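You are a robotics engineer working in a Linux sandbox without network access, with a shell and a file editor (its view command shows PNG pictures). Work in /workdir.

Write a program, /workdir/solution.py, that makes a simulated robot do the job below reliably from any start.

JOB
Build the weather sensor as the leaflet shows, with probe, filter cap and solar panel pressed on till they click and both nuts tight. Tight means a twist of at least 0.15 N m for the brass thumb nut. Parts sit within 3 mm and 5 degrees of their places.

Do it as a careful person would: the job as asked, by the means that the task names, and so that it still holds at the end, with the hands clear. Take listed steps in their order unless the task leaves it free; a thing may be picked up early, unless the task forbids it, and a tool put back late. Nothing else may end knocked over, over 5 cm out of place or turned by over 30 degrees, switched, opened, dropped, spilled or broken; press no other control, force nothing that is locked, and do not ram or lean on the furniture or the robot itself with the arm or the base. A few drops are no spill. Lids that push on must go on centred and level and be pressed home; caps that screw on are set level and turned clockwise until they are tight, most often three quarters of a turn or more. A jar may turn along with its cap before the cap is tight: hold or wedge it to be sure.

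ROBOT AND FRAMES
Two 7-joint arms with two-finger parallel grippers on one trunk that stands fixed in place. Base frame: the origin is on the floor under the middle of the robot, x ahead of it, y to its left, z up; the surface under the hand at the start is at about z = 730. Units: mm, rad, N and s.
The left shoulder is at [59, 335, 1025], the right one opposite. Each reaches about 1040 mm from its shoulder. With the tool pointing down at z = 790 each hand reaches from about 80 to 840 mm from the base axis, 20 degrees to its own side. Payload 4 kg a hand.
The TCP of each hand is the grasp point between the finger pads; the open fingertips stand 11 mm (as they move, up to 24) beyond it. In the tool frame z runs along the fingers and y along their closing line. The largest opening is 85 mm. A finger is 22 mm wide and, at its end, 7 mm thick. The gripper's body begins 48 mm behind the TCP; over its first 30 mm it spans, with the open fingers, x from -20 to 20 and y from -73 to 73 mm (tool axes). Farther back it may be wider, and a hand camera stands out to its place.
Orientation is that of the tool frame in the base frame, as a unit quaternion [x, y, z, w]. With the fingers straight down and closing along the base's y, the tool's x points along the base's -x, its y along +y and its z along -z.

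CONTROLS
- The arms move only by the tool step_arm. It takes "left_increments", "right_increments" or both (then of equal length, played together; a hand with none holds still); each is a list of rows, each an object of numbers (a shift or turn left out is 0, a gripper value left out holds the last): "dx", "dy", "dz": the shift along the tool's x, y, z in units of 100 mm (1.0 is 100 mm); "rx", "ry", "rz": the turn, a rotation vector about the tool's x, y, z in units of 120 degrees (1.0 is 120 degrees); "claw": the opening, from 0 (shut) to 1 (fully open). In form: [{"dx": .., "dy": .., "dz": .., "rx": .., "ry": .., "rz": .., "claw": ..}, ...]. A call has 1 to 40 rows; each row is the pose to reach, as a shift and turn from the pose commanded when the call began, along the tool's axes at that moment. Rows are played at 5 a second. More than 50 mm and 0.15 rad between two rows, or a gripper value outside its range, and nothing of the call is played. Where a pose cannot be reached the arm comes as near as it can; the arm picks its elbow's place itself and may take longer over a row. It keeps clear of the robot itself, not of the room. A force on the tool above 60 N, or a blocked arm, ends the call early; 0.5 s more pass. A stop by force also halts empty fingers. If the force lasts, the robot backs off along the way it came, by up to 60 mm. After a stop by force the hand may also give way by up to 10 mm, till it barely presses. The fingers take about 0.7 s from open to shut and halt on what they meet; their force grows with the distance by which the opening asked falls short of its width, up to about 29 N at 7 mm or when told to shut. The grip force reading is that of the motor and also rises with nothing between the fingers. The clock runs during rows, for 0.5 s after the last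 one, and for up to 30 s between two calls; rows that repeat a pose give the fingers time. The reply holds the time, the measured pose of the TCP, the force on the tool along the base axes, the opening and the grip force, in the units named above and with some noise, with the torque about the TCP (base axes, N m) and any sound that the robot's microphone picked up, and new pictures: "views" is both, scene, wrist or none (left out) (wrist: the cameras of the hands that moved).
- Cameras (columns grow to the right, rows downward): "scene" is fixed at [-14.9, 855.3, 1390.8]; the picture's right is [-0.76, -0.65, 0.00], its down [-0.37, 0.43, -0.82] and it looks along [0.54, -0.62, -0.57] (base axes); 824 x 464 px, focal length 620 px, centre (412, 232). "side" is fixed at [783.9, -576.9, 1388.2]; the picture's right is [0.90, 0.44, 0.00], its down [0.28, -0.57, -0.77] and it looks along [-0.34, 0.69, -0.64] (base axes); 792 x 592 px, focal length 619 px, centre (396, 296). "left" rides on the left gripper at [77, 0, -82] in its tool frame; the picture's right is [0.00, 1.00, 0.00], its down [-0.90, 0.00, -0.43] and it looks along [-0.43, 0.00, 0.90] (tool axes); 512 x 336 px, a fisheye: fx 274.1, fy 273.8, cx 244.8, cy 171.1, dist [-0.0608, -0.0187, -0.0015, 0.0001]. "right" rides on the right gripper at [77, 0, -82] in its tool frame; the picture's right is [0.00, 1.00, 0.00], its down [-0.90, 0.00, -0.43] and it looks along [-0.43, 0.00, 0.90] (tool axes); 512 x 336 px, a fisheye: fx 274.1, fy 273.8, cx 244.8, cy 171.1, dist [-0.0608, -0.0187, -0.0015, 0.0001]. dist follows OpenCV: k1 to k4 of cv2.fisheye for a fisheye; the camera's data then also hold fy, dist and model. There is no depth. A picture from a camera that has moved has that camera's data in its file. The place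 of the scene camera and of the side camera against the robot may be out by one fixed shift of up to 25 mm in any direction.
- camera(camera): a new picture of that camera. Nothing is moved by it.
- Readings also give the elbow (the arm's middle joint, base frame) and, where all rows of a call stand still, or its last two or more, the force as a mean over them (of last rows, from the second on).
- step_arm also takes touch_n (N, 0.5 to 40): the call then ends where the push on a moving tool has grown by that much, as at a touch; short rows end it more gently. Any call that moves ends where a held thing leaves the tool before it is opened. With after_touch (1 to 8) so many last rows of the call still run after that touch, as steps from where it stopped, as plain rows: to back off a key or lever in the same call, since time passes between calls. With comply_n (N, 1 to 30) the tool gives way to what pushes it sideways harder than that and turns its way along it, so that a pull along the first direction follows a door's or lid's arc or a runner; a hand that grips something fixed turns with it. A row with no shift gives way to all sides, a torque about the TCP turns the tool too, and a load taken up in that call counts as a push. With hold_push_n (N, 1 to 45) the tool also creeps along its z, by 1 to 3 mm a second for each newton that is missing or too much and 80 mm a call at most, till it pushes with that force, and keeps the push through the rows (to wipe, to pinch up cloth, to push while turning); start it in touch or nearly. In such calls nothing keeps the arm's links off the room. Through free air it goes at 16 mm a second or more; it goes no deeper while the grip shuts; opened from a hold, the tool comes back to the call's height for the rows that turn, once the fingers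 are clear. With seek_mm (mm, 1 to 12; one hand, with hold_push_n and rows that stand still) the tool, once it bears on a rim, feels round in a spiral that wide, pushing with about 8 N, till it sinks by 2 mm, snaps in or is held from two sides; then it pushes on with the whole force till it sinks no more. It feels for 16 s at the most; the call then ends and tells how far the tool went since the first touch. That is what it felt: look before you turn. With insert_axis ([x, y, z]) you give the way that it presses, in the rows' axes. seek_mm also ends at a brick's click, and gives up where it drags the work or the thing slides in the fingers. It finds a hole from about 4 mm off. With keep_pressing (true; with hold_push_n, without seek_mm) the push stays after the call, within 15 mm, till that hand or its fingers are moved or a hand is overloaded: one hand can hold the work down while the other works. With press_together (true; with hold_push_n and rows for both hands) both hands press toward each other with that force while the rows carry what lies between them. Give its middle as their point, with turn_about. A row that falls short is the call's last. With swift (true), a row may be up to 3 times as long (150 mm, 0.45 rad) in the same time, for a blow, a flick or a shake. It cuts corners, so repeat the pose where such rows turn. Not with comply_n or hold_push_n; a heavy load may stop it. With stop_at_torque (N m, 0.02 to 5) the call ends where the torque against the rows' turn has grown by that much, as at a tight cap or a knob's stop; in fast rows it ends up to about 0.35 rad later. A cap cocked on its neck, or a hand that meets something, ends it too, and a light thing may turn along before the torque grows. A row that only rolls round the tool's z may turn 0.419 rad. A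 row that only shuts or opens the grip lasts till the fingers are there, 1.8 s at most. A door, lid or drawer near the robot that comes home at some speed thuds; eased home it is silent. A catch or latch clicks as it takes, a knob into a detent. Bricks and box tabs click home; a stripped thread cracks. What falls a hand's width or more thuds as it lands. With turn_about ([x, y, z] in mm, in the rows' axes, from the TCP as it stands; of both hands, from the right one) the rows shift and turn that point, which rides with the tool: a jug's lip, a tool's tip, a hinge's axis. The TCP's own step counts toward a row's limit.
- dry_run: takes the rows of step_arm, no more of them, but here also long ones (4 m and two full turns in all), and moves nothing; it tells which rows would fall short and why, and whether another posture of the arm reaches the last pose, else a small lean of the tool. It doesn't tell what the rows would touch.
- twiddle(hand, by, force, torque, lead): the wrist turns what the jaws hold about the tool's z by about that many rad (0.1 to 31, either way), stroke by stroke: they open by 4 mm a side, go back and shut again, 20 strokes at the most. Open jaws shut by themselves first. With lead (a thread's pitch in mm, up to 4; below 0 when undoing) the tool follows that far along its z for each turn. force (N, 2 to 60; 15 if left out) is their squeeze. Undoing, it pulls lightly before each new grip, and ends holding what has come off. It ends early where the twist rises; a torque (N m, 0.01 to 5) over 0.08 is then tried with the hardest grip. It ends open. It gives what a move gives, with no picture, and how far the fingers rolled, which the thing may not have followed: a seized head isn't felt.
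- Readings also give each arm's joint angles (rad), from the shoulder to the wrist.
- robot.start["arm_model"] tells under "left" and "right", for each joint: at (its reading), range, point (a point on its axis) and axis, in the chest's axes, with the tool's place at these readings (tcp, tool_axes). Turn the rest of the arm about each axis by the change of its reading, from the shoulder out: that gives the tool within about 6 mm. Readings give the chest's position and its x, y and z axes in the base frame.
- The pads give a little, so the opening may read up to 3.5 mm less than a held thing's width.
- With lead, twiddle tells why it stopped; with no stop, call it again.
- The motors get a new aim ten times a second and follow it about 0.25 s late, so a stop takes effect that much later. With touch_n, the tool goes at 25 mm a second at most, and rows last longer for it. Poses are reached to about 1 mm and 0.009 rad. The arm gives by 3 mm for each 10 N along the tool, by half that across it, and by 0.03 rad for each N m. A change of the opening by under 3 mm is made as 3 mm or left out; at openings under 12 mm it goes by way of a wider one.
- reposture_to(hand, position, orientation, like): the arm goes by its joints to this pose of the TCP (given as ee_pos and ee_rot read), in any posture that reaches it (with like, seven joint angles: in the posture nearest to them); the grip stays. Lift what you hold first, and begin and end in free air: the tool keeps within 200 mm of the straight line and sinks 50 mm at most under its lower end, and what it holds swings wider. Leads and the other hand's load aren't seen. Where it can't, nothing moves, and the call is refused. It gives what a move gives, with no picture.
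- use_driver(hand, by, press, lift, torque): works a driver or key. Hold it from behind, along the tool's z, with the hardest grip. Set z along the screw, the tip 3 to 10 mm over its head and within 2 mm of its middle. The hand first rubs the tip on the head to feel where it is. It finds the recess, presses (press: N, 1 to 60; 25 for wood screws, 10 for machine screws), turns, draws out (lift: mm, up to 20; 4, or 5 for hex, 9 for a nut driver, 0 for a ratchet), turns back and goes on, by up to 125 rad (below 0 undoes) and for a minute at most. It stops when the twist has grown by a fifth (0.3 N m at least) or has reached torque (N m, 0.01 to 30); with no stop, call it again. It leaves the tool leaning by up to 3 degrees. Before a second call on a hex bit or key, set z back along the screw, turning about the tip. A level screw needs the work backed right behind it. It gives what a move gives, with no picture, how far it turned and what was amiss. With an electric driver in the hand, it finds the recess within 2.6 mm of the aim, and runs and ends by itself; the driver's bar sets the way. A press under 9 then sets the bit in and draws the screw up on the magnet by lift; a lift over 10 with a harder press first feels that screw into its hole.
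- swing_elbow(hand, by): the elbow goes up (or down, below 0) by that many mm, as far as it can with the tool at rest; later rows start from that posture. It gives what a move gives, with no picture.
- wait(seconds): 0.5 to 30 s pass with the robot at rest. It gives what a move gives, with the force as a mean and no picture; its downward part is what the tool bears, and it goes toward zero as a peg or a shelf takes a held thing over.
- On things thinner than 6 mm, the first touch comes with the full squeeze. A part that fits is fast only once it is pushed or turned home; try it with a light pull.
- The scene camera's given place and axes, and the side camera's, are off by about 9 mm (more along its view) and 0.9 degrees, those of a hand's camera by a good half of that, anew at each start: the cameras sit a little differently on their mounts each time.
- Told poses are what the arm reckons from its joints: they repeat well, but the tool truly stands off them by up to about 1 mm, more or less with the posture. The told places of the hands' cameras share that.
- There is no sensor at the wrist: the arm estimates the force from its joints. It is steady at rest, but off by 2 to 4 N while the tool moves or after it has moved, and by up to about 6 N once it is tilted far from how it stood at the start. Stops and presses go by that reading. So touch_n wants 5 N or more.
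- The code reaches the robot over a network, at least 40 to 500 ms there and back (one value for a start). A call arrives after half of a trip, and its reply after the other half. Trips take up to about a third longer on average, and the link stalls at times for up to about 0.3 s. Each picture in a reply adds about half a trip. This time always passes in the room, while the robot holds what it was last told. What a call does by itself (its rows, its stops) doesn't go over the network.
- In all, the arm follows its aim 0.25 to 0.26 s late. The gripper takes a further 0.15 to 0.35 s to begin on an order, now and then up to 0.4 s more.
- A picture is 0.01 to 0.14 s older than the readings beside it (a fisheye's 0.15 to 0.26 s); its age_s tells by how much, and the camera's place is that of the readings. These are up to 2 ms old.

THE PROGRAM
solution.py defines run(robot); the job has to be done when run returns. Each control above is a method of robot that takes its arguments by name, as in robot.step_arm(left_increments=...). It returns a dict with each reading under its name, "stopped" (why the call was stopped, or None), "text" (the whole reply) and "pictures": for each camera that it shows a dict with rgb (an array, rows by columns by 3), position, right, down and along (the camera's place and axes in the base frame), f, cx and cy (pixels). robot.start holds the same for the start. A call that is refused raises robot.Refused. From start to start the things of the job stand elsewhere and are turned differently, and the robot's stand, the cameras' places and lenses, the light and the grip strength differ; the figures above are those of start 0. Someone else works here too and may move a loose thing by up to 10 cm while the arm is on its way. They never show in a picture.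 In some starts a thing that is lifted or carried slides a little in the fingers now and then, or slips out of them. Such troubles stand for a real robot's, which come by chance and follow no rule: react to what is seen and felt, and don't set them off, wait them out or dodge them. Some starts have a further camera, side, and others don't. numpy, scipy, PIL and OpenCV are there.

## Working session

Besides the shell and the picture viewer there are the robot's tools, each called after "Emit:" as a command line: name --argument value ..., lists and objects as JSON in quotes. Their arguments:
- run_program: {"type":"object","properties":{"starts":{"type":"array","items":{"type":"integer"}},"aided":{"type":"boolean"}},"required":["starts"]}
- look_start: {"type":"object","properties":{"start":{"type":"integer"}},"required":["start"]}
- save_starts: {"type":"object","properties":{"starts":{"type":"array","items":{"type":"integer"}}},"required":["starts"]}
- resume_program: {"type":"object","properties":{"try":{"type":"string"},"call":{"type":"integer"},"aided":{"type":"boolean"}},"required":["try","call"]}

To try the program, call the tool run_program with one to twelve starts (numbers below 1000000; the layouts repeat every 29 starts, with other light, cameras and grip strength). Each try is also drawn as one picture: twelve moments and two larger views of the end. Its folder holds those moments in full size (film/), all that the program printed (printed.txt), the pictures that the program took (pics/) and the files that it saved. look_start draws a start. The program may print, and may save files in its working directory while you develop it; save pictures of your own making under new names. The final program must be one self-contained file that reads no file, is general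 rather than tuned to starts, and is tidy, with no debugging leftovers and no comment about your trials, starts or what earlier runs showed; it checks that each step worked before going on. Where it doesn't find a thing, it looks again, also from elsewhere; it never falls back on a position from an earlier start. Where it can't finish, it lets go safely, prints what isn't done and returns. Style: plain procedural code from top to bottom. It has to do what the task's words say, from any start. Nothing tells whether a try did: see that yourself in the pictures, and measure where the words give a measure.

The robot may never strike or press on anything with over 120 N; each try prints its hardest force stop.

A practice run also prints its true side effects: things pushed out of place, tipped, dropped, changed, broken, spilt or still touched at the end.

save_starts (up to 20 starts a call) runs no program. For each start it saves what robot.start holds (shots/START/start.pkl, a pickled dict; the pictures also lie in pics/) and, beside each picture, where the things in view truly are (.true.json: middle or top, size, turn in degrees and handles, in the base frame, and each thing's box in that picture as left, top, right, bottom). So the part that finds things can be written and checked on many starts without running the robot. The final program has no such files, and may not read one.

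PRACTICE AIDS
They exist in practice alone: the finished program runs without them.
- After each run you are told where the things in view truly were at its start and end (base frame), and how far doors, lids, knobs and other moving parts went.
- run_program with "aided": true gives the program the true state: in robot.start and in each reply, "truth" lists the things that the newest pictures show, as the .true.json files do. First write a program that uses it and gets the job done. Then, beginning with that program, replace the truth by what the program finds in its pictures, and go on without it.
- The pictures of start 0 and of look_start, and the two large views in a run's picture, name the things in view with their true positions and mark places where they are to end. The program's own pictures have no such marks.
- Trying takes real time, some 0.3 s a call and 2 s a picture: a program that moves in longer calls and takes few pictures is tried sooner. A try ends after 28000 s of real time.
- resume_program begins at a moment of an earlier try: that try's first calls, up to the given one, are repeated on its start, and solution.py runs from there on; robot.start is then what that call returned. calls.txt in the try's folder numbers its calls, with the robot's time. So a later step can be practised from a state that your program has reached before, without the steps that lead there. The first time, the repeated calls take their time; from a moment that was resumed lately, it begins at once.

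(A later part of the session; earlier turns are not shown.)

```bash
cd /workdir && cat src/50_motion.py src/60_planning.py
```

```text
# ---------------------------------------------------------------- the arms

HANDS = {"left": 1, "right": -1}
OTHER = {"left": "right", "right": "left"}
UPPER_ARM, FOREARM, WRIST_TO_TCP = 420.8, 314.4, 309.5
TRAVEL_Z = TABLE_Z + 185
GIVE = 0.3


def shoulder(job, hand):
    points = np.array(job["start"]["arm_model"][hand]["point"])
    return np.r_[points[0, :2], points[1, 2]] + job["start"]["chest position"]


def arm_frame(job, hand, at, pointing):
    """With the elbow up: the first six joint angles, and the tool's axes where the seventh is zero."""
    wrist = at - WRIST_TO_TCP * pointing - shoulder(job, hand)
    span, bearing = norm(wrist), math.atan2(wrist[1], wrist[0])
    bend = math.acos(max(-1, min(1, (span ** 2 - UPPER_ARM ** 2 - FOREARM ** 2) / (2 * UPPER_ARM * FOREARM))))
    dip = math.acos(wrist[2] / span) - math.atan2(FOREARM * math.sin(bend), UPPER_ARM + FOREARM * math.cos(bend))
    forearm = turn("z", math.degrees(bearing)) @ turn("y", math.degrees(dip + bend))
    x, y, z = pointing @ forearm[:3, :3]
    twist, flex = math.atan(y / (x + 1e-12)), math.copysign(math.atan2(math.hypot(x, y), z), x)
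    axes = forearm @ turn("z", math.degrees(twist)) @ turn("y", math.degrees(flex)) @ turn("z", 180)
    return [-HANDS[hand] * bearing, dip, 0.0, bend, HANDS[hand] * twist, flex], axes


def posture(job, hand, tool):
    joints, axes = arm_frame(job, hand, tool[:3, 3], tool[:3, 2])
    return np.array(joints + [HANDS[hand] * math.radians(heading(axes.T @ tool))])


def stance(job, hand, at, roll, pointing=-UP):
    """The tool pose at a point with the seventh joint at roll, leaning outward as far as the reach asks."""
    at = np.array(at, float)
    outward = unit((at - shoulder(job, hand)) * [1, 1, 0])
    for lean in np.arange(0, 1.2, 0.01):
        joints, axes = arm_frame(job, hand, at, unit(pointing + lean * outward))
        if joints[3] >= 0.55:
            break
    return frame(at) @ axes @ turn("z", HANDS[hand] * math.degrees(roll))


def rest_place(job, hand):
    return shoulder(job, hand) + [320, 110 * HANDS[hand], -10]


def strain(job, hand, tool):
    """How awkward a tool pose is for an arm; infinite where it is out of reach or too near the resting hand."""
    _, _, _, bend, twist, flex, roll = posture(job, hand, tool)
    apart = norm((carry(tool, np.outer([0, -150, -310], UP)) - rest_place(job, OTHER[hand]))[:, :2], axis=1).min()
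    if not (0.42 < bend < 2.4 and abs(flex) < 1.9 and abs(roll) < 2.6 and apart > 230):
        return math.inf
    return 8 * max(0, 0.7 - bend) + 2 * max(0, abs(roll) - 1.8) + 0.1 * abs(roll) + abs(twist) + 8 * max(0, 0.3 - abs(flex))


def tool_pose(job, hand):
    reply = job["reply"]
    return frame(reply[hand + "_ee_pos"], Rotation.from_quat(reply[hand + "_ee_rot"]).as_matrix())


def play(job, hand, poses, opening=None, **options):
    """Send the tool through poses, one row each; keep track of the pose that is commanded, and of clicks."""
    rows = []
    for pose in poses:
        step = to_step(inv(job["aim"][hand]) @ pose) / np.repeat([100, math.radians(120)], 3)
        rows.append(dict(zip(("dx", "dy", "dz", "rx", "ry", "rz"), step.tolist())))
    if opening is not None:
        rows[0]["claw"] = float(np.clip(opening / 85, 0, 1))
    reply = job["reply"] = job["robot"].step_arm(**{hand + "_increments": rows}, **options)
    job["clicked"] |= bool(re.search(r"heard:.*(snap|click)", reply["text"]))
    reached = tool_pose(job, hand)
    off = to_step(inv(poses[-1]) @ reached)
    if reply["stopped"] and "on the row's line" in reply["text"]:
        line = between(job["aim"][hand], poses[-1], 0.1)
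        reached = min(line, key=lambda pose: norm(pose[:3, 3] - reached[:3, 3]))
    elif "hold_push_n" in options and not reply["stopped"]:
        reached = reached @ shift(z=GIVE * reply[hand + "_force"][2])
    elif not (reply["stopped"] or norm(off[:3]) > 2.5 or norm(off[3:]) > 0.02 or "out of reach" in reply["text"]):
        reached = poses[-1]
    job["aim"][hand] = reached
    return reply


def between(start, end, pace):
    """Poses along a straight line, the end included, that are no further apart than a row may be."""
    step = to_step(inv(start) @ end)
    count = max(1, math.ceil(norm(step[:3]) / pace), math.ceil(norm(step[3:]) / 0.145))
    return [start @ from_step(step * (i + 1) / count) for i in range(count)]


def move(job, hand, goal, pace=35.0, rest=0, **options):
    """Move in a straight line, by pace mm a row, and stand still for some rows."""
    pace = max(pace, norm(goal[:3, 3] - job["aim"][hand][:3, 3]) / (39 - rest))
    return play(job, hand, between(job["aim"][hand], goal, pace) + [goal] * rest, **options)


def unhindered(reply):
    if reply["stopped"]:
        raise RuntimeError(f"a move was stopped: {reply['stopped']}")
    return reply


def rise(job, hand, by, **options):
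    return unhindered(move(job, hand, shift(z=by) @ job["aim"][hand], pace=20, **options))


def roll_by(job, hand, degrees, up=0.0, **options):
    """Turn the tool about its own axis, after a first row that gives the fingers their time."""
    shares = np.linspace(0, 1, 1 + math.ceil(abs(degrees) / 22 + abs(up) / 50))
    return play(job, hand, [shift(z=up * s) @ job["aim"][hand] @ turn("z", degrees * s) for s in shares], **options)


def lower(job, hand, goal, heights, force):
    """Go straight down through some heights over goal till the tool touches; tell whether it did."""
    reply = play(job, hand, [shift(z=height) @ goal for height in heights], touch_n=force)
    if reply["stopped"] and "as much as was asked" in reply["text"]:
        return True
    unhindered(reply)
    return False


def move_exactly(job, hand, goal):
    """Move to a pose close by, and correct the aim by what the arm misses it."""
    for _ in range(3):
        unhindered(move(job, hand, goal @ inv(tool_pose(job, hand)) @ job["aim"][hand], pace=15, rest=1))
        off = to_step(inv(goal) @ tool_pose(job, hand))
        if norm(off[:2]) < 0.2 and abs(off[5]) < 0.006:
            break


def reposture(job, hand, goal, onward):
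    """Go to goal by the joints, with the wrist flexed to the side that suits the onward pose."""
    joints = posture(job, hand, goal)
    flipped = joints - [0, 0, 0, 0, math.copysign(math.pi, joints[4]), 2 * joints[5], math.copysign(math.pi, joints[6])]
    like = min(joints, flipped, key=lambda angles: norm(angles - posture(job, hand, onward)))
    reply = job["reply"] = job["robot"].reposture_to(
        hand=hand, position=goal[:3, 3].tolist(), orientation=Rotation.from_matrix(goal[:3, :3]).as_quat().tolist(),
        like=like.tolist())
    job["aim"][hand] = tool_pose(job, hand) if reply["stopped"] else goal
    unhindered(reply)


def aloft(job, hand, tool):
    """A tool pose raised clear of everything on the table, and drawn in if the reach asks for that."""
    wrist = carry(tool, -WRIST_TO_TCP * UP) - shoulder(job, hand)
    height = max(wrist[2], TRAVEL_Z + WRIST_TO_TCP * (1 - tool[2, 2]) / 2 - shoulder(job, hand)[2])
    drawn_in = min(1, math.sqrt(720 ** 2 - height ** 2) / norm(wrist[:2]))
    return frame(np.r_[wrist[:2] * drawn_in, height] - wrist) @ tool


def travel(job, hand, goal, **options):
    """Go up, across by the joints, and down to goal."""
    raised, over_goal = aloft(job, hand, job["aim"][hand]), aloft(job, hand, goal)
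    if raised[2, 3] > job["aim"][hand][2, 3] + 10:
        unhindered(move(job, hand, raised))
    stops = (raised[:3, 3] + over_goal[:3, 3]) / 2, raised[:3, 3], rest_place(job, hand) + [100, 0, 0]
    detours = [[stance(job, hand, (*stop[:2], TRAVEL_Z), posture(job, hand, goal)[6] / 2)] for stop in stops]
    for detour in [[], *detours]:
        if norm(to_step(inv(job["aim"][hand]) @ over_goal) * np.repeat([1, 100], 3)) < 15:
            break
        with contextlib.suppress(job["robot"].Refused):
            for pose in detour:
                reposture(job, hand, pose, pose)
            reposture(job, hand, over_goal, goal)
    else:
        unhindered(move(job, hand, over_goal))
    return unhindered(move(job, hand, goal, **options))


def park(job, hand):
    """Take a hand out of the way, unless it is there."""
    if norm(job["aim"][hand][:3, 3] - rest_place(job, hand)) > 10:
        travel(job, hand, stance(job, hand, rest_place(job, hand), 0.8))


# ---------------------------------------------------------------- choosing how to hold a part

ROUND = ("probe", "cap", "spacer", "nut")
HOVER = 55.0
ROD_REACH = 688.0
KEYED = ("foot", "probe", "plate", "roof", "panel")
# The width between the fingers when they close along the part's y and along its x, and how low on it they reach.
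HOLDS = {"foot": (17.5, 20.7, 12.5), "plate": (61, 45, 14.5), "roof": (34.7, 22.7, 15), "panel": (70, 40, 11),
         "probe": (16, 16, 15), "cap": (16, 16, 5), "spacer": (12.5, 12.5, 9), "nut": (22.8, 22.8, 7)}


def spread(hold):
    """The opening with which the fingers come down around a part."""
    return min(85, round(hold["width"] + (12 if hold["width"] < 30 else 14)))


@functools.cache
def holds(kind):
    """The ways to hold a part. Grip is the tool's pose in the part's axes; lean is how far it is off the part's axis."""
    top, deep, found = 2 * SHAPES[kind]["middle"][2], HOLDS[kind][2], []
    leans, lows, sideways = (10, 20, 30, 40), (deep,), (0,)
    if kind in ROUND:
        leans = (10, 20, 30, 38, 52, 60, 90) + ((120, 128, 142, 150) if kind in ("nut", "cap") else ())
        lows, sideways = (deep, max(deep + 3, 11), 1.5), (0, -3, 3, -6, 6)
    if kind == "panel":
        leans, lows, sideways = (15, 30, 38, 52, 60, 70, 80, 90, 120), (deep, 3), (0, -8, 8)
    band = np.arange(*{"nut": (4, 14), "probe": (10, 32)}.get(kind, (0, top)), 0.5)
    for lean, low, side in itertools.product((0, *leans, *np.negative(leans)), lows, sideways):
        above = low + 11 * abs(math.sin(math.radians(lean)))
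        tip = shift(side, 0, above if abs(lean) <= 90 else top - above) @ turn("y", 180 + lean)
        on_pad = carry(inv(tip), np.outer(band, UP))
        covered = 0.5 * ((on_pad[:, 2] < 0) & (abs(on_pad[:, 0]) < 11)).sum()
        cost = abs(lean) / 15 + abs(side) / 3 + (low != deep) + max(0, 8 - covered)
        for yaw in range(0, 360, 15 if kind in ROUND else 90) if covered > 2.5 else ():
            width, askew = HOLDS[kind][yaw % 180 != 0], kind == "probe" and yaw % 180 != 0
            found.append(dict(grip=turn("z", yaw) @ tip @ shift(z=-fingertip(width)), width=width, yaw=yaw, lean=lean,
                              cost=cost + 2 * askew, square=lean == 0 and side == 0 and low >= deep))
    # A round part that lies close along something else can only be taken by its two ends.
    for yaw, roll in itertools.product((0, 180), (-90, 90)) if kind in ROUND else ():
        tip = shift(z=top / 2) @ turn("z", yaw) @ turn("y", 90) @ turn("z", roll) @ shift(z=HOLDS[kind][0] / 2 - 2)
        found.append(dict(grip=tip @ shift(z=-fingertip(top)), width=top, yaw=yaw, lean=90, cost=11, square=False))
    return sorted(found, key=lambda hold: hold["cost"])


def scene(job, without=None):
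    """The board and all the parts whose places are known."""
    parts = [job["board"], job["foot"]] + job["loose"]
    return [member for part in parts if part is not without for member in members(part)]


def backdrop(job, area):
    """The height of what stands behind the board: the leaflet, a heap of cloth to its right, and the wall."""
    behind, along, _ = (area - job["board"]["pose"][:3, 3] - [BOARD_SIZE[0] / 2, 0, 0]).transpose(2, 0, 1)
    leaflet = 3 * np.clip(behind, 0, 110) * (along > 70)
    cloth = 1.2 * np.sqrt(np.maximum(0, 105 ** 2 - (behind - 105) ** 2 - (along + 88) ** 2))
    return (TABLE_Z + leaflet + cloth + 1000 * (behind > 185)).astype(np.float32)


def relief(job, without):
    """Maps of the height of all that a hand must keep off, widened by nothing, by a little and by more."""
    area = grid(job["board"]["pose"][:3, 3], (900, 1400), 1.0)
    heights = backdrop(job, area)
    for part in scene(job, without):
        cells = np.maximum(carry(part["pose"], SHAPES[part["kind"]]["hull"]) - area[0, 0], 12).astype(int)
        window = tuple(slice(low - 12, high + 12) for low, high in zip(cells.min(0)[:2], cells.max(0)))
        heights[window] = np.maximum(heights[window], ground([part], area[window]))
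    discs = [cv2.getStructuringElement(cv2.MORPH_ELLIPSE, (size, size)) for size in (3, 7, 17)]
    return area[0, 0], np.dstack([cv2.dilate(heights, disc) for disc in discs])


def crowding(heights, points):
    """How closely the things of a relief stand around the points; infinite where they would touch."""
    corner, maps = heights
    cells = np.clip((points - corner)[:, :2].round().astype(int), 0, np.array(maps.shape[:2]) - 1)
    touches = (maps[cells[:, 0], cells[:, 1]] > points[:, 2:] - 0.1).any(0)
    return math.inf if touches[0] else 3 * touches[1] + 1.5 * touches[2]


def effort(job, heights, hand, hold, pose, rise):
    """The cost of bringing a hand down from rise mm above to hold a part at a pose."""
    tool = pose @ hold["grip"]
    cost = strain(job, hand, tool)
    if cost < math.inf:
        cost = max(cost, strain(job, hand, shift(z=rise) @ tool)) + crowding(heights, carry(tool, hand_points(spread(hold))))
    return cost


def levelled(part):
    """A round part's pose, spun so that its y axis is level; a spacer's with either end on top."""
    pose, kind = part["pose"], part["kind"]
    if kind in ROUND and abs(pose[2, 2]) < 0.995:
        pose = pose @ turn("z", math.degrees(math.atan2(pose[2, 1], pose[2, 0])))
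    ends = [pose, turned_over(dict(part, pose=pose))["pose"]] if kind == "spacer" else [pose]
    return [end for end in ends if kind != "spacer" or end[2, 2] > -0.3]


def free_spots(job, heights, part):
    """Places on the board, in easy reach of the building hand, where a part can be set down and taken again."""
    radius = norm(SHAPES[part["kind"]]["hull"][:, :2], axis=1).max()
    corner, maps = heights
    to_edge = cv2.distanceTransform((abs(maps[..., 0] - BOARD_Z) < 2).astype(np.uint8), cv2.DIST_L2, 5)[::5, ::5]
    to_thing = cv2.distanceTransform((maps[..., 0] < BOARD_Z + 2).astype(np.uint8), cv2.DIST_L2, 5)[::5, ::5]
    places = corner[:2] + 5 * np.dstack(np.indices(to_edge.shape))
    reach = norm(places - shoulder(job, job["builder"])[:2], axis=2)
    way = norm(places - middle(part)[:2], axis=2)
    if part["kind"] == "foot":
        scores = -way - 3 * np.maximum(0, reach + ROD_X - ROD_REACH + 5)
    else:
        to_foot = norm(places - middle(job["foot"])[:2], axis=2)
        scores = 3 * np.minimum(to_thing, max(60, radius + 12)) + np.minimum(to_foot, 190)
        scores -= 0.3 * way + 3 * np.maximum(0, reach - 670)
    scores = np.where(to_edge > max(0.9 * radius, 35), scores + 1000, -1)
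    return [places[row, column] for _, row, column in peaks(scores[None], 24, 4) if scores[row, column] > 0]


def ways_to_pick(job, heights, part, purpose, count=200):
    """The easiest ways to take hold of a part that also allow what is to be done with it. Mishaps shuffle them."""
    picks, chance = [], np.random.default_rng(job["mishaps"])
    for hold, pose in itertools.product(holds(part["kind"]), levelled(part)):
        fits = {"seat": hold["square"], "stand": abs(hold["lean"]) <= 60, "lie": abs(hold["lean"]) > 45}[purpose]
        _, askew, pointing = pose[2] @ hold["grip"][:, :3]
        if fits and abs(askew) < 0.22 + 0.05 * job["mishaps"] and pointing < -0.45 and len(picks) < count:
            for hand in [job["builder"]] if purpose == "seat" else HANDS:
                cost = hold["cost"] + 8 * abs(askew) + effort(job, heights, hand, hold, pose, HOVER)
                cost += max(0, job["mishaps"] - 1) * chance.random()
                picks += [dict(hand=hand, hold=hold, pose=pose, cost=cost)] if cost < math.inf else []
    return sorted(picks, key=lambda pick: pick["cost"])[:60]


def goals(job, heights, part, seat, purpose):
    """The poses that a part may be brought to for a purpose, each with the cost of going on from there."""
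    kind = part["kind"]
    if purpose == "seat":
        return [] if seat is None else [(seat @ turn("z", yaw), 0) for yaw in range(0, 360, 180 if kind in KEYED else 15)]
    tipped, found = turn("y", 51 if kind == "panel" else 90) @ frame(-SHAPES[kind]["middle"]), []
    for rank, spot in enumerate(free_spots(job, heights, part)):
        for yaw in [heading(part["pose"])] if kind == "foot" else range(0, 360, 30):
            pose = shift(*spot, BOARD_Z) @ turn("z", yaw)
            onward = (1 - abs(pose[:2, 0] @ unit(spot - shoulder(job, job["builder"])[:2]))) * (kind in KEYED) / 2
            if purpose == "lie":
                pose = pose @ shift(z=-carry(tipped, SHAPES[kind]["hull"])[:, 2].min()) @ tipped
                picks = ways_to_pick(job, heights, dict(part, pose=pose), "stand", 6)
                onward = picks[0]["cost"] if picks else 30
            found.append((pose, rank + onward))
    return found


def plan(job, part, seat, given=None):
    """The best hand, hold and goal for a part: its seat if one grip gets it there, or else a better place to lie."""
    heights, best = relief(job, part), dict(cost=math.inf)
    for purpose in ("seat", "stand", "lie"):
        picks = [dict(given, cost=0)] if given else ways_to_pick(job, heights, part, purpose)
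        for pick, (goal, onward) in itertools.product(picks, picks and goals(job, heights, part, seat, purpose)):
            for spin in (-pick["hold"]["yaw"], 180 - pick["hold"]["yaw"]) if purpose == "lie" else (0,):
                pose, cost = goal @ turn("z", spin), pick["cost"] + onward
                if cost < best["cost"]:
                    above = max(50, (BOARD_Z + ROD_TOP + 14 - pose[2, 3]) * (purpose == "seat"))
                    cost += effort(job, heights, pick["hand"], pick["hold"], shift(z=1.5) @ pose, above)
                if cost < best["cost"]:
                    cost += 0.3 * norm(to_step(inv(pick["pose"]) @ pose)[3:])
                    best = min(best, dict(pick, cost=cost, goal=pose), key=lambda way: way["cost"])
        if best["cost"] < math.inf:
            return dict(best, purpose=purpose)
    return None
```

```bash
cd /workdir && cat src/70_looking.py src/80_handling.py
```

```text
# ---------------------------------------------------------------- looking around

# Points to look at, from the middle of the board, each with the roll of the wrist.
SURVEY = {"right": [(-150, -330, 2.3), (-150, -130, 2.2), (-40, -220, 1.4), (100, -270, 0.9), (130, -120, 0.1),
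                    (110, -340, -0.2)],
          "left": [(-150, 420, 2.3), (-150, 240, 2.3), (-150, 60, 2.2), (20, 220, 1.2), (20, 440, 0.0), (130, 280, 0.0),
                   (130, 60, 0.2)]}


def view_of(job, hand):
    reply = job["reply"]
    return make_view(hand, reply["pictures"][hand], tool_pose(job, hand), reply[hand + "_opening"])


def look_at(job, hand, point, roll, aside=0):
    """A view of a point from well above it, with the hand kept in front of what stands behind the board."""
    at = np.r_[min(point[0], job["board"]["pose"][0, 3] + 40), point[1] + aside, TRAVEL_Z + 15]
    pointing = unit(np.r_[point[:2], BOARD_Z - 100] - at)
    park(job, OTHER[hand])
    travel(job, hand, stance(job, hand, at, roll, pointing), opening=85, views="wrist")
    return view_of(job, hand)


def survey(job, offset):
    centre = job["board"]["pose"][:3, 3]
    return [look_at(job, hand, centre + [x + offset, y + offset, 0], roll - offset / 100)
            for hand, points in SURVEY.items() for x, y, roll in points]


def whole_area(job):
    return grid(job["board"]["pose"][:3, 3] + [-20, 20, BOARD_Z - TABLE_Z], (480, 1040))


def missing(job, kinds):
    """How many parts of each of these kinds are still needed and have no known place."""
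    known = [part["kind"] for part in job["loose"] + job["foot"]["riders"]]
    counts = {kind: [step[0] for step in STEPS].count(kind) - known.count(kind) for kind in kinds}
    return {kind: count for kind, count in counts.items() if count > 0}


def foot_views(job, rolls):
    hand = job["builder"] = min(HANDS, key=lambda hand: norm(shoulder(job, hand) - middle(job["foot"])))
    park(job, OTHER[hand])
    above, views = np.r_[middle(job["foot"])[:2], BOARD_Z + 150], []
    for roll in rolls:
        travel(job, hand, stance(job, hand, above, roll), opening=85, rest=1, views="wrist")
        views.append(view_of(job, hand))
    return views


def check_foot(job, view, newest=None):
    """Follow small moves of the foot. Newest is a part that may have been built on since the last look."""
    foot, others, tries = job["foot"], scene(job, job["foot"]), []
    for offsets, more in itertools.product((NEARBY[:1], NEARBY[1:]), ([newest], []) if newest else ([],)):
        guess = dict(foot, riders=foot["riders"] + more)
        tries.append(best_fit(job, [view], guess, others, [3, 3, 0.05, 0.0005, 0.0005, 0.05], offsets))
        if tries[-1]["score"] > 0.58:
            break
    seen = max(tries, key=lambda tried: tried["score"])
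    note('foot',[view],[seen],others,'%.2f'%seen["score"],len(tries),delta(foot["pose"],seen["pose"]))
    if seen["score"] < 0.33:
        job["lost"]["foot"] = middle(foot)
        raise RuntimeError("the foot is not where it was")
    foot["pose"] = seen["pose"]


def take_stock(job):
    """Find the board, the foot and the parts, and learn from them how the cameras sit on the hands."""
    job["board"] = find_board(job, [view_of(dict(reply=job["start"]), hand) for hand in HANDS])
    for hand in HANDS:
        travel(job, hand, stance(job, hand, rest_place(job, hand), 2.3))
    views, squares = [], []
    for offset in (0, 40, -20):
        views += survey(job, offset)
        job["board"] = find_board(job, views)
        calibrate(job, views, [job["board"]], (14, 14, 10, 8, 6, 4, 3, 2))
        squares = find(job, views, dict(foot=1, roof=1, plate=3), whole_area(job), [])
        if len(squares) > 2 and squares[0]["kind"] == "foot":
            break
    else:
        raise LookupError("the foot was not found")
    calibrate(job, views, squares, (8, 6, 6, 4, 4, 3, 3, 2, 2, 2))
    job["foot"] = dict(squares[0], riders=[])
    close = foot_views(job, (-1.4, 0.1, 1.7))
    if min(best_fit(job, [view], job["foot"], [], LOOSE, NEARBY[:5])["score"] for view in close) < 0.33:
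        raise RuntimeError("the foot is not where it was")
    calibrate(job, views + 2 * close, [job["foot"]] + squares[1:], (5, 4, 3, 3, 2, 2, 2))
    job["board"] = fit(job, views, job["board"], squares, STANDING)
    job["loose"] = find(job, views + close, missing(job, ("roof", "plate", *SPOTS)), whole_area(job), scene(job))
    return True


def search(job, kind, around, views):
    """Look for a part near where it was last, on the table and on the sensor. The list has it, or is empty."""
    hand = min(HANDS, key=lambda hand: norm(shoulder(job, hand) - around))
    others, found = scene(job), []
    areas = [grid(np.r_[around[:2], BOARD_Z], 440 if kind in SQUARES else 340)]
    if views:
        deck = ground(others, carry(job["foot"]["pose"], (0, 38, 0)))
        areas.append(grid(np.r_[middle(job["foot"])[:2], deck], 260 if kind in SQUARES else 140))
    for looks, least in ((((0.2, -50), (1.7, 50)), SURE), (((-1.3, 0), (2.4, -30)), DOUBTFUL)):
        views = views + [look_at(job, hand, around, roll, aside) for roll, aside in looks]
        found = [part for area in areas for part in find(job, views, {kind: 1}, area, others) if part["score"] > least]
        note('search',kind,views,found,others,[(middle(p).round(),round(angle(p['pose'][:3,2],UP)),round(p['score'],2)) for p in found],'.')
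        if found:
            break
    return sorted(found, key=lambda part: -part["score"])[:1]


def find_foot_again(job):
    """Look for the foot near where it was, by the outline of the topmost plate on it if there is one."""
    foot = job["foot"]
    top = [part for part in members(foot) if part["kind"] in SQUARES][-1]
    around, views = np.r_[job["lost"]["foot"][:2], top["pose"][2, 3]], []
    for looks in (((0.2, -50), (1.7, 50)), ((-1.3, 0), (2.4, -30))):
        views += [look_at(job, job["builder"], around, roll, aside) for roll, aside in looks]
        guesses = [dict(foot, pose=pose @ turn("z", yaw) @ inv(top["pose"]) @ foot["pose"]) for yaw in (0, 180)
                   for poses in square_guesses(job, views, top["kind"], grid(around, 440), []) for pose in poses]
        guesses = [guess for guess in guesses if guess["pose"][:3, 0] @ foot["pose"][:3, 0] > 0]
        seen = max((best_fit(job, views, fit(job, views, guess, [], STANDING), [], STANDING, NEARBY[:1])
                    for guess in [foot] + guesses), key=lambda part: part["score"])
        note('foot again',views,[seen],[],'%.2f'%seen["score"],delta(foot["pose"],seen["pose"]))
        if seen["score"] > 0.42:
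            foot["pose"] = seen["pose"]
            del job["lost"]["foot"]
            check_foot(job, foot_views(job, (0.1,))[0])
            return
    raise RuntimeError("the foot was not found again")


def search_everywhere(job):
    job["surveys"] += 1
    if job["surveys"] > 5:
        raise LookupError("a part was not found")
    views = survey(job, (-20, 40, 15)[job["surveys"] % 3])
    job["loose"] = []
    job["loose"] = find(job, views, missing(job, ("roof", "plate", *SPOTS)), whole_area(job), scene(job))
    note('survey',stock(job))


# ---------------------------------------------------------------- taking and setting down


def forget(job, part):
    job["loose"] = [other for other in job["loose"] if other is not part]


def lose(job, part):
    """Give up a part's place, and keep in mind where to look for it."""
    forget(job, part)
    job["lost"][part["kind"]] = middle(part)


def same_place(kind, a, b):
    off, centre = inv(a) @ b, SHAPES[kind]["middle"]
    turned = abs(heading(off)) if kind in KEYED and a[2, 2] > 0.9 else 0
    return norm(carry(off, centre) - centre) < 2.5 and angle(off[:3, 2], UP) < 8 and turned < 8


def refit(job, views, part):
    """A part that was found from afar, fitted to close views of it."""
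    kind, others = part["kind"], scene(job, part)
    standing = abs(part["pose"][2, 2]) > 0.9999
    seen = best_fit(job, views, part, others, STANDING if standing else LOOSE, NEARBY[:5])
    if standing and kind == "nut" and len(views) > 1:
        seen = max(seen, best_fit(job, views, turned_over(seen), others, STANDING, NEARBY[:5]), key=lambda p: p["score"])
    if not standing or (seen["score"] < 0.45 and len(views) > 1):
        seen = settle(job, views, seen, others)
    if kind == "cap":
        seen = dark_end_open(job, views, seen, others)
    if kind == "probe":
        seen = best_spin(job, views, seen, others, STANDING if seen["pose"][2, 2] > 0.9999 else LOOSE)
    return dict(seen, score=support(job, views[-1:], seen, others))


def inspect(job, part, way):
    """Hover over a part and fit it anew. Tell whether it lies as the way of taking it assumes."""
    hand, kind, views = way["hand"], part["kind"], part.get("views", [])[-2:]
    park(job, OTHER[hand])
    hover = shift(z=HOVER) @ way["pose"] @ way["hold"]["grip"]
    if not views and (part["pose"][2, 2] < 0.9999 or kind in ("probe", "nut")):
        roll = posture(job, hand, hover)[6]
        views.append(look_at(job, hand, middle(part), roll - math.copysign(1.5, roll)))
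    travel(job, hand, hover, opening=spread(way["hold"]), rest=2, views="wrist")
    views.append(view_of(job, hand))
    seen = refit(job, views, part)
    note('inspect',kind,views,[seen],scene(job,part),'%.2f'%seen["score"],delta(part["pose"],seen["pose"]))
    if seen["score"] < FAINT.get(kind, 0.35):
        lose(job, part)
        raise RuntimeError(f"the {kind} is not where it was")
    as_assumed = same_place(kind, part["pose"], seen["pose"])
    way["pose"] = seen["pose"] @ inv(part["pose"]) @ way["pose"]
    if kind in ROUND and abs(seen["pose"][2, 2]) < 0.995:
        way["pose"] = min(levelled(seen), key=lambda pose: norm(pose - way["pose"]))
    part.update(seen, views=views)
    return as_assumed


def grasp(job, part, way):
    """Take hold of the part below the hand, and lift it."""
    hand, hold, grip = way["hand"], way["hold"], way["pose"] @ way["hold"]["grip"]
    lose(job, part)
    unhindered(move(job, hand, shift(z=HOVER - 8) @ grip))
    if lower(job, hand, grip, np.linspace(HOVER - 13, 0, 10), 9) and job["aim"][hand][2, 3] > grip[2, 3] + 3:
        raise RuntimeError(f"the fingers met something on the way to the {part['kind']}")
    tool = tool_pose(job, hand)
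    opening = play(job, hand, [job["aim"][hand]] * 2, opening=0)[hand + "_opening"]
    note('grasp',opening,delta(grip,tool))
    if not hold["width"] - 4 < opening < hold["width"] + 2:
        raise RuntimeError(f"the fingers shut to {opening:.0f} mm on the {part['kind']}")
    off = to_step(inv(tool) @ grip) * [1, 0, 1, 0, 1, 0]
    job["held"] = dict(kind=part["kind"], hand=hand, hold=dict(hold, grip=hold["grip"] @ inv(from_step(off))))
    del job["lost"][part["kind"]]
    rise(job, hand, 6 if part["kind"] == "foot" else HOVER)


def load(job):
    """The held part, where it is now."""
    held = job["held"]
    return dict(kind=held["kind"], pose=tool_pose(job, held["hand"]) @ inv(held["hold"]["grip"]))


def release(job):
    """Let go; the part counts as lost until its place is confirmed."""
    held = job["held"]
    lose(job, load(job))
    job["held"] = None
    play(job, held["hand"], [job["aim"][held["hand"]]] * 2, opening=spread(held["hold"]))


def set_down(job, goal):
    hand, kind, tool = job["held"]["hand"], job["held"]["kind"], goal @ job["held"]["hold"]["grip"]
    if kind == "foot":
        move(job, hand, shift(z=6) @ tool, pace=4, touch_n=8)
        touched = lower(job, hand, job["aim"][hand], np.arange(-1.5, -10, -1.5), 5)
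    else:
        travel(job, hand, shift(z=25) @ tool, rest=1)
        touched = lower(job, hand, tool, [20, 15, 11, 8, *np.arange(6, -4, -1.5)], 6)
    note('set down',touched,delta(tool,tool_pose(job,hand)))
    release(job)
    rise(job, hand, 50)
    if kind != "foot":
        del job["lost"][kind]
        job["loose"].append(dict(kind=kind, pose=goal))


def recover(job):
    """After a mishap: set down what is still held, and get both hands clear."""
    held = job["held"]
    if held:
        job["reply"] = job["robot"].wait(seconds=1)
        if job["reply"][held["hand"] + "_opening"] < 2:
            lose(job, load(job))
            job["held"] = None
        else:
            way = plan(job, load(job), None, dict(held, pose=load(job)["pose"]))
            spot = free_spots(job, relief(job, None), load(job))[0]
            straight_down = stance(job, held["hand"], (*spot, BOARD_Z + 28), 0.0) @ inv(held["hold"]["grip"])
            set_down(job, way["goal"] if way else straight_down)
    for hand in HANDS:
        if job["aim"][hand][2, 3] < TRAVEL_Z - 10:
            if job["reply"][hand + "_grip_force"] > 5:
                play(job, hand, [job["aim"][hand]] * 2, opening=job["reply"][hand + "_opening"] + 9)
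            move(job, hand, aloft(job, hand, job["aim"][hand]), pace=15)
```

```bash
cd /workdir && cat src/90_building.py; cat dev/build.py dev/hooks.py dev/ed.py
```

```text
# ---------------------------------------------------------------- building

DECK = 13.2
# Each step of the leaflet: the part, and its seat in the foot's axes.
STEPS = [("probe", shift(z=11)), ("cap", shift(z=43.5))]
for deck in (32.5, 53, 73.5):
    STEPS += [("plate", shift(z=deck - DECK)), ("spacer", shift(-ROD_X, 0, deck)), ("spacer", shift(ROD_X, 0, deck))]
STEPS += [("roof", shift(z=94 - DECK)), ("nut", shift(-ROD_X, 0, 94)), ("nut", shift(ROD_X, 0, 94)),
          ("panel", shift(z=94))]
# How far above its seat a pressed part begins to enter, and a nut meets the thread.
PRESSED = {"probe": 9, "cap": 11.5, "panel": 12}
THREAD = 6.0
# The degrees that the fingers can turn a nut beside the roof's socket, and the twist (N m) that it is tightened to.
STROKE, TWIST = 70, 0.27
# Where to tap with a part for its hole, in the tool's axes.
TAPS = [shift()] + [shift(*radius * turn("z", around)[:3, 0]) for radius, step in ((0.9, 60), (1.8, 30))
                    for around in sorted(range(0, 360, step), key=lambda degrees: abs(math.sin(math.radians(degrees))))]
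ON_ROD = [0.6, 0.6, 3, 0.01, 0.01, 0.02]
# Where a part may have slid to between the fingers, in the tool's axes.
SLIDES = [shift(x, 0, z) @ turn("y", tilt) for x in (0, -3, 3) for z in (0, 4, 8, 12) for tilt in (0, -7, 7)]


def entry_height(kind, seat):
    return PRESSED.get(kind, ROD_TOP - seat[2, 3] - (DECK - 2.5 if kind in SQUARES else 0))


def check_grip(job, view):
    """Measure how the held part sits between the fingers."""
    held, part, axes = job["held"], load(job), view["tool"][:3, :3]
    kind, others = held["kind"], scene(job)
    spin = 0.1 if kind == "probe" else 0.005
    seen = best_fit(job, [view], part, others, [2, 0.5, 0.1, 0.003, 0.005, spin], NEARBY[:1], axes)
    if kind == "probe" and not held.get("checked"):
        seen = best_spin(job, [view], part, others, [2, 0.5, 0.1, 0.003, 0.005, spin], axes)
        seen["score"] = support(job, [view], seen, others)
    if seen["score"] < 0.55:
        slid = best_fit(job, [view], seen, others, [3, 0.5, 2, 0.003, 0.03, spin], SLIDES, axes)
        seen = slid if slid["score"] > 1.25 * seen["score"] + 0.03 else seen
    note('grip',[view],[seen],[],'%.2f'%seen["score"],delta(frame(middle(part),axes),seen["pose"]@inv(part["pose"])@frame(middle(part),axes)))
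    if seen["score"] > FAINT.get(kind, 0.3):
        held.update(hold=dict(held["hold"], grip=inv(seen["pose"]) @ view["tool"]), checked=True)
    if not held.get("checked") or angle(held["hold"]["grip"][:3, 2], -UP) > 6:
        raise RuntimeError(f"the {kind} sits askew between the fingers")


def aim_at_seat(job, seat, wary):
    """Bring the held part just over its seat, and return the tool's pose with the part seated."""
    held = job["held"]
    hand, kind, entry = held["hand"], held["kind"], entry_height(held["kind"], seat)
    clear = max(ROD_TOP - seat[2, 3], entry) + 14

    def over_seat(height):
        return shift(z=height) @ job["foot"]["pose"] @ seat @ held["hold"]["grip"]

    # From aside, the probe shows against the white foot, and a plate leaves the foot in sight.
    aside = shift(60, 20) if kind == "probe" else shift(-70 if kind in SQUARES and wary else 0)
    travel(job, hand, over_seat(clear) @ aside, rest=2, views="wrist")
    check_grip(job, view_of(job, hand))
    if kind not in SQUARES or wary:
        check_foot(job, dict(view_of(job, hand), load=load(job)))
    if kind == "probe":
        if effort(job, relief(job, None), hand, held["hold"], job["foot"]["pose"] @ seat, clear) == math.inf:
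            raise RuntimeError("the probe is turned between the fingers")
    if wary and kind != "probe":
        unhindered(move(job, hand, over_seat(clear)))
        unhindered(move(job, hand, over_seat(entry + 6), pace=5, touch_n=9, rest=2, views="wrist"))
        check_grip(job, view_of(job, hand))
        if kind not in SQUARES:
            check_foot(job, dict(view_of(job, hand), load=load(job)))
    move_exactly(job, hand, over_seat(entry + 4))
    return job["aim"][hand] @ inv(tool_pose(job, hand)) @ over_seat(0)


def insert(job, seated, entry):
    """Tap about till the held part enters, lower it to its seat and press it if need be. Tell whether it went on."""
    hand, kind = job["held"]["hand"], job["held"]["kind"]
    rest, job["clicked"] = THREAD if kind == "nut" else 0, False

    def height():
        return tool_pose(job, hand)[2, 3] - seated[2, 3]

    for tap in TAPS:
        touched = lower(job, hand, seated @ tap, np.arange(entry + 3, entry - 5.5, -1), 6)
        note('tap',tap[:2,3].round(1),touched,round(height()-entry,1))
        if height() < entry - 3.5:
            break
    else:
        return False
    heights = [entry - 5]
    while heights[-1] > rest - 7:
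        heights.append(heights[-1] - (4.5 if heights[-1] > rest + 7 else 1.5))
    touched = lower(job, hand, seated @ tap, heights, 6)
    note('down',touched,round(height(),1),'of',round(entry,1))
    if touched and kind in PRESSED:
        play(job, hand, [job["aim"][hand]] * 12, hold_push_n=12 if job["clicked"] else 20)
        note('pressed',round(height(),1))
    return touched and height() < rest + (3 if kind == "nut" else 7)


def on_seat(job, views, kind, seat):
    """A part as the views show it on its seat or on the way down to it; None where they don't."""
    part = dict(kind=kind, pose=job["foot"]["pose"] @ seat)
    heights = [shift(z=z) for z in np.arange(0, entry_height(kind, seat), 3)]
    for offsets in (heights[:3], heights):
        seen = best_fit(job, views, part, scene(job), ON_ROD, offsets)
        seen["height"] = (middle(seen) - middle(part))[2]
        note('on seat',views,[seen],scene(job),'%.2f'%seen["score"],delta(part["pose"],seen["pose"]))
        if seen["score"] > FAINT.get(kind, 0.35) and seen["height"] > -3:
            return seen
    return None


def confirm(job, views, kind, seat):
    """Tell whether the views show the part in its place; if so, it counts as built on from here."""
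    seen = on_seat(job, views, kind, seat)
    if seen is None:
        return False
    del job["lost"][kind]
    if seen["height"] > PRESSED.get(kind, 3 + THREAD * (kind == "nut")):
        job["loose"].append(seen)
        return False
    job["foot"]["riders"].append(dict(kind=kind, pose=seat @ shift(z=seen["height"] * (kind == "nut"))))
    return True


def put_on(job, seat):
    """Put the held part on its seat, let go, and tell whether it is there."""
    hand, kind = job["held"]["hand"], job["held"]["kind"]
    for attempt in range(3):
        if insert(job, aim_at_seat(job, seat, attempt + job["mishaps"] > 0), entry_height(kind, seat)):
            break
    else:
        raise RuntimeError(f"the {kind} does not go on")
    release(job)
    rise(job, hand, max(50, ROD_TOP - seat[2, 3] + 10), rest=2, views="wrist")
    view = view_of(job, hand)
    check_foot(job, view, dict(kind=kind, pose=seat))
    return confirm(job, [view], kind, seat)


def nut_grip(job, seat):
    """Look at the last nut from above. Return the tool's pose for a grip on it beside the socket, and its height."""
    hand, foot = job["builder"], job["foot"]
    grips = [turn("z", yaw) @ holds("nut")[0]["grip"] for yaw in (0, 180)]
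    grip = min(grips, key=lambda pose: abs(posture(job, hand, foot["pose"] @ seat @ pose)[6]))
    travel(job, hand, shift(z=45) @ foot["pose"] @ seat @ grip, opening=32, rest=2, views="wrist")
    view = view_of(job, hand)
    check_foot(job, view)
    seen = best_fit(job, [view], dict(kind="nut", pose=foot["pose"] @ seat), [], ON_ROD, [shift(z=z) for z in (0, 3, 6)])
    off = (inv(foot["pose"] @ seat) @ seen["pose"])[:3, 3]
    note('nut',[view],[seen],[],'%.2f'%seen["score"],off.round(1))
    if seen["score"] < 0.3:
        raise RuntimeError("the nut is not seen on its rod")
    return foot["pose"] @ seat @ shift(*off[:2]) @ grip, off[2]


def run_down(job, seat):
    """Give a nut most of its turns in long strokes, with the fingertips just above the roof's socket."""
    hand = job["builder"]
    start = stance(job, hand, nut_grip(job, seat)[0][:3, 3] + 6 * UP, -2.6 * HANDS[hand])
    travel(job, hand, shift(z=15) @ start)
    unhindered(move(job, hand, start, pace=5, touch_n=9))
    job["foot"]["riders"][-1].update(pose=seat, run_down=True)
    for stroke in range(6):
        unhindered(roll_by(job, hand, -298 * (stroke > 0), opening=28))
        reply = roll_by(job, hand, 298, opening=17)
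        note('long',reply[hand+'_force'],reply[hand+'_opening'],(tool_pose(job,hand)-start)[:3,3].round(1),reply['time'])
        if reply["stopped"] or reply[hand + "_opening"] < 19:
            break
    roll_by(job, hand, 0, opening=28)


def tighten(job, seat):
    """Turn a nut till the twist keeps rising as soon as the fingers turn, and see that it is down."""
    place_foot(job)
    if not job["foot"]["riders"][-1].get("run_down"):
        run_down(job, seat)
    hand, centre, held_fast = job["builder"], nut_grip(job, seat)[0], []
    unhindered(move(job, hand, centre, pace=5, touch_n=9))
    for _ in range(24):
        last = sum(held_fast[-3:]) >= 2
        back, up = heading(inv(job["aim"][hand]) @ centre) - STROKE / 2, centre[2, 3] - job["aim"][hand][2, 3]
        unhindered(roll_by(job, hand, back, up, opening=27.5, swift=True))
        if roll_by(job, hand, 0, opening=0)[hand + "_opening"] < 19:
            raise RuntimeError("the fingers missed the nut")
        # The push keeps the foot from turning along.
        start = job["aim"][hand]
        reply = roll_by(job, hand, STROKE, hold_push_n=10, stop_at_torque=TWIST * (1.6 if last else 1))
        held_fast.append(bool(reply["stopped"]) and heading(inv(start) @ tool_pose(job, hand)) < STROKE / 2)
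        note('stroke','%.0f'%heading(inv(start) @ tool_pose(job, hand)),(tool_pose(job,hand)-centre)[:3,3].round(1),reply[hand+'_force'],reply[hand+'_wrist_torque'][2],reply['time'])
        if last:
            break
    roll_by(job, hand, 0, opening=27.5)
    if nut_grip(job, seat)[1] > 3 or not (last or job["mishaps"]):
        raise RuntimeError("the nut is not tight yet")
    return True


def push_home(job):
    """Press on the last part with the shut fingertips, and tell whether it clicked or is at its seat."""
    place_foot(job)
    hand, rider = job["builder"], job["foot"]["riders"][-1]
    top = job["foot"]["pose"] @ rider["pose"] @ frame(2 * SHAPES[rider["kind"]]["middle"] + fingertip(0) * UP)
    tool = min((top @ turn(axis, 180) for axis in "xy"), key=lambda pose: strain(job, hand, pose))
    travel(job, hand, shift(z=20) @ tool, opening=0, rest=4)
    lower(job, hand, tool, np.arange(18, -5, -2), 6)
    play(job, hand, [job["aim"][hand]] * 12, hold_push_n=32)
    height = tool_pose(job, hand)[2, 3] - tool[2, 3]
    note('pushed',round(height,1),job["clicked"])
    rise(job, hand, 60)
    if not job["clicked"] and abs(height) > 1.5:
        raise RuntimeError(f"the {rider['kind']} does not click home")
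    return True


def place_foot(job):
    """Find the foot again if it is lost, and draw it in if a rod is out of reach. Tell whether all is well."""
    if "foot" in job["lost"]:
        find_foot_again(job)
    foot = job["foot"]
    rods = carry(foot["pose"], [(-ROD_X, 0, 0), (ROD_X, 0, 0)])
    if foot["riders"] or norm((rods - shoulder(job, job["builder"]))[:, :2], axis=1).max() < ROD_REACH + 3:
        return True
    fetch(job, [foot], None)
    return False


def fetch(job, parts, seat):
    """Move one of some parts to its seat or nearer; failing that, a part in its way. Tell whether one is seated."""
    neighbours = [other for other in job["loose"]
                  if 1 < norm(middle(other) - middle(parts[0])) < SHAPES[other["kind"]]["radius"] + 100]
    neighbours.sort(key=lambda other: clearance([other], middle(parts[0])[None])[0])
    for part, goal in [(part, seat) for part in parts] + [(other, None) for other in neighbours if job["mishaps"] > 1]:
        way = plan(job, part, None if goal is None else job["foot"]["pose"] @ goal)
        if way:
            break
    else:
        lose(job, parts[0])
        raise RuntimeError(f"there is no way to take the {parts[0]['kind']}")
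    note('PLAN',part["kind"],middle(part).round(),'tilt %.0f'%angle(part["pose"][:3,2],UP),way["hand"],way["purpose"],'lean',way["hold"]["lean"],'cost %.1f'%way["cost"])
    if not inspect(job, part, way):
        return False
    grasp(job, part, way)
    if way["purpose"] == "seat":
        return put_on(job, inv(job["foot"]["pose"]) @ way["goal"])
    set_down(job, way["goal"])
    return False


def bring(job, kind, seat):
    """Do the next thing that it takes to get a part of a kind on its seat, and tell whether it is there."""
    if not place_foot(job):
        return False
    for lost, around in list(job["lost"].items()):
        views = []
        if norm((around - middle(job["foot"]))[:2]) < 130:
            views = foot_views(job, (-0.7, 0.9))
            check_foot(job, views[-1], dict(kind=kind, pose=seat))
            if lost == kind and confirm(job, views, kind, seat):
                return True
        if lost in job["lost"]:
            job["loose"] += search(job, lost, around, views)
            del job["lost"][lost]
    parts = [part for part in job["loose"] if part["kind"] == kind]
    if not parts:
        search_everywhere(job)
        return False
    parts.sort(key=lambda part: norm(middle(part) - middle(job["foot"])) - 300 * ("views" in part))
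    return fetch(job, parts, seat)


def persist(job, action, *args):
    """Repeat an action till it tells that it is done, getting the hands clear after each mishap."""
    job["mishaps"], troubled = 0, False
    for _ in range(30):
        try:
            if troubled:
                recover(job)
            troubled = False
            if action(job, *args):
                return
        except (RuntimeError, job["robot"].Refused) as mishap:
            print(f"Trying again: {mishap}.")
            job["mishaps"], troubled = job["mishaps"] + 1, True
            if job["mishaps"] > 8:
                break
    raise LookupError("too much went wrong")


def install(job, kind, seat):
    persist(job, bring, kind, seat)
    if kind in PRESSED and not job["clicked"]:
        persist(job, push_home)
    if kind == "nut":
        persist(job, tighten, seat)
    job["clicked"] = False


def run(robot):
    job = dict(robot=robot, start=robot.start, reply=robot.start, aim={}, mount={}, loose=[], lost={}, held=None,
               surveys=0, mishaps=0, clicked=False)
    for hand in HANDS:
        lens = robot.start["pictures"][hand]
        left, _, right = np.linalg.svd(np.c_[lens["right"], lens["down"], lens["along"]])
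        job["aim"][hand] = tool_pose(job, hand)
        job["mount"][hand] = inv(job["aim"][hand]) @ frame(lens["position"], left @ right)
    steps = list(STEPS)
    try:
        persist(job, take_stock)
        while steps:
            install(job, *steps[0])
            steps.pop(0)
        print("The weather sensor is built.")
    except LookupError as reason:
        print(f"Stopped, as {reason}. Not done: {', '.join(kind for kind, _ in steps)}.")
    try:
        recover(job)
        for hand in HANDS:
            park(job, hand)
    except (RuntimeError, robot.Refused) as mishap:
        print(f"The hands are not clear: {mishap}.")
import sys,glob,base64,zlib
a=dict(x.split('=') for x in sys.argv[1:] if '=' in x)
s=''.join(open(f).read() for f in sorted(glob.glob('/workdir/src/*.py')))
s+=open('/workdir/dev/hooks.py').read()
s+='STOP_AT=%s\nRESUME=%r\n'%(a.get('stop',99),base64.b64encode(zlib.compress(open(a['resume'],'rb').read())).decode() if 'resume' in a else None)
if 'extra' in a:s+=open(a['extra']).read()
open('/workdir/solution.py','w').write(s);compile(s,'solution.py','exec')


# ======== development hooks
import pickle,time,traceback,base64,zlib
DEV=dict(job=None,calls=0,n=0,t0=time.time(),views=[],log=[])
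def say(*a):
    DEV['log'].append(' '.join(str(x) for x in a))
    with open('log.txt','a') as f:f.write(DEV['log'][-1]+'\n')
def note(*a):
    isl=lambda x:isinstance(x,list) and all(isinstance(y,dict) for y in x);lists=[x for x in a if isl(x)];rest=[x for x in a if not isl(x)]
    if len(lists)==3:
        job=DEV['job'];DEV['n']+=1
        pickle.dump(dict(views=[dict(id=v['id'],load=v['load']) for v in lists[0]],parts=lists[1],others=lists[2],mount=job['mount'],text=rest),open('n%03d.pkl'%DEV['n'],'wb'));rest.append('n%d'%DEV['n'])
    say(' ',*rest)
_mv=make_view
def make_view(hand,picture,tool,opening):
    v=_mv(hand,picture,tool,opening)
    if DEV.get('last') is picture:v['id']=len(DEV['views'])-1;return v
    DEV['last']=picture;v['id']=len(DEV['views']);DEV['views'].append(1)
    pickle.dump((hand,picture,tool,opening),open('v%03d.pkl'%v['id'],'wb'));return v
class Spy:
    def __init__(s,r):s.r=r;s.start=dict(r.start,pictures={h:dict(position=[0,0,0],right=[1,0,0],down=[0,1,0],along=[0,0,1]) for h in HANDS}) if RESUME else r.start;s.Refused=r.Refused
    def __getattr__(s,n):
        def f(**k):
            try:r=getattr(s.r,n)(**k)
            except s.r.Refused as e:
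                say('   !',DEV['calls'],n,'REFUSED',e);raise
            DEV['calls']+=1
            with open('calls.pkl','ab') as g:pickle.dump((DEV['calls'],n,k,{a:b for a,b in r.items() if a!='pictures'}),g)
            x=[l for l in r['text'].split('\n') if l.strip() and not l.startswith(('left_','right_','chest','time')) and 'joints allow' not in l]
            h=k.get('hand') or ('left' if 'left_increments' in k else 'right')
            if (x or r.get('stopped')) and not DEV.get('quiet'):say('   !',DEV['calls'],n,'t%s'%r.get('time'),'STOP' if r.get('stopped') else '',' | '.join(x)[:600],'F',r.get(h+'_force'),'T',r.get(h+'_wrist_torque'),'op',r.get(h+'_opening'))
            return r
        return f
def delta(a,b):return ' '.join('%.1f'%x for x in to_step(inv(a)@b)*[1,1,1,57.3,57.3,57.3]).replace('-0.0','0').replace('0.0','0')
def stock(job):return ' '.join('%s:%.0f:%.2f'%(p['kind'],angle(p['pose'][:3,2],UP),p['score']) for p in job['loose'])
_print=print
def print(*a):_print(*a);say('PRINT',*a)
_ts,_in,_run=take_stock,install,run
def state(job):
    d={k:v for k,v in job.items() if k not in('robot','reply','start')}
    d['loose']=[{k:v for k,v in p.items() if k!='views'} for p in d['loose']];d['foot']={k:v for k,v in d['foot'].items() if k!='views'}
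    return d|dict(start={k:job['start'][k] for k in('arm_model','chest position')})
def take_stock(job):
    DEV['job']=job
    if RESUME:
        DEV['calls'],old=pickle.loads(zlib.decompress(base64.b64decode(RESUME)));job.update(old);return True
    r=_ts(job);say('stock',stock(job));return r
def install(job,kind,seat):
    k=DEV['step']=DEV.get('step',-1)+1
    if k<len(job['foot']['riders']):return
    if k>=STOP_AT:raise SystemExit
    pickle.dump((DEV['calls'],state(job)),open('job%02d.pkl'%k,'wb'))
    say('STEP',k,kind,'call',DEV['calls'],'t',job['reply']['time'],'real %.0f'%(time.time()-DEV['t0']));return _in(job,kind,seat)
def run(robot):
    try:_run(Spy(robot))
    except SystemExit:pass
    except Exception:say(traceback.format_exc()[-900:]);_print('CRASH')
    say('END riders',len(DEV['job']['foot']['riders']),'t',DEV['job']['reply']['time'],'real %.0f'%(time.time()-DEV['t0']));_print(DEV['log'][-1])
def sub(p,a,b):
    s=open(p).read();assert s.count(a)==1,(p,a,s.count(a));open(p,'w').write(s.replace(a,b))
def between(p,a,b,new):
    s=open(p).read();i=s.index(a);j=s.index(b,i) if b else len(s);open(p,'w').write(s[:i]+new+s[j:])
import glob
G,M,V,F,MO,P,L,H,B=[(glob.glob('/workdir/src/%d0_*'%i) or [None])[0] for i in range(1,10)]
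```

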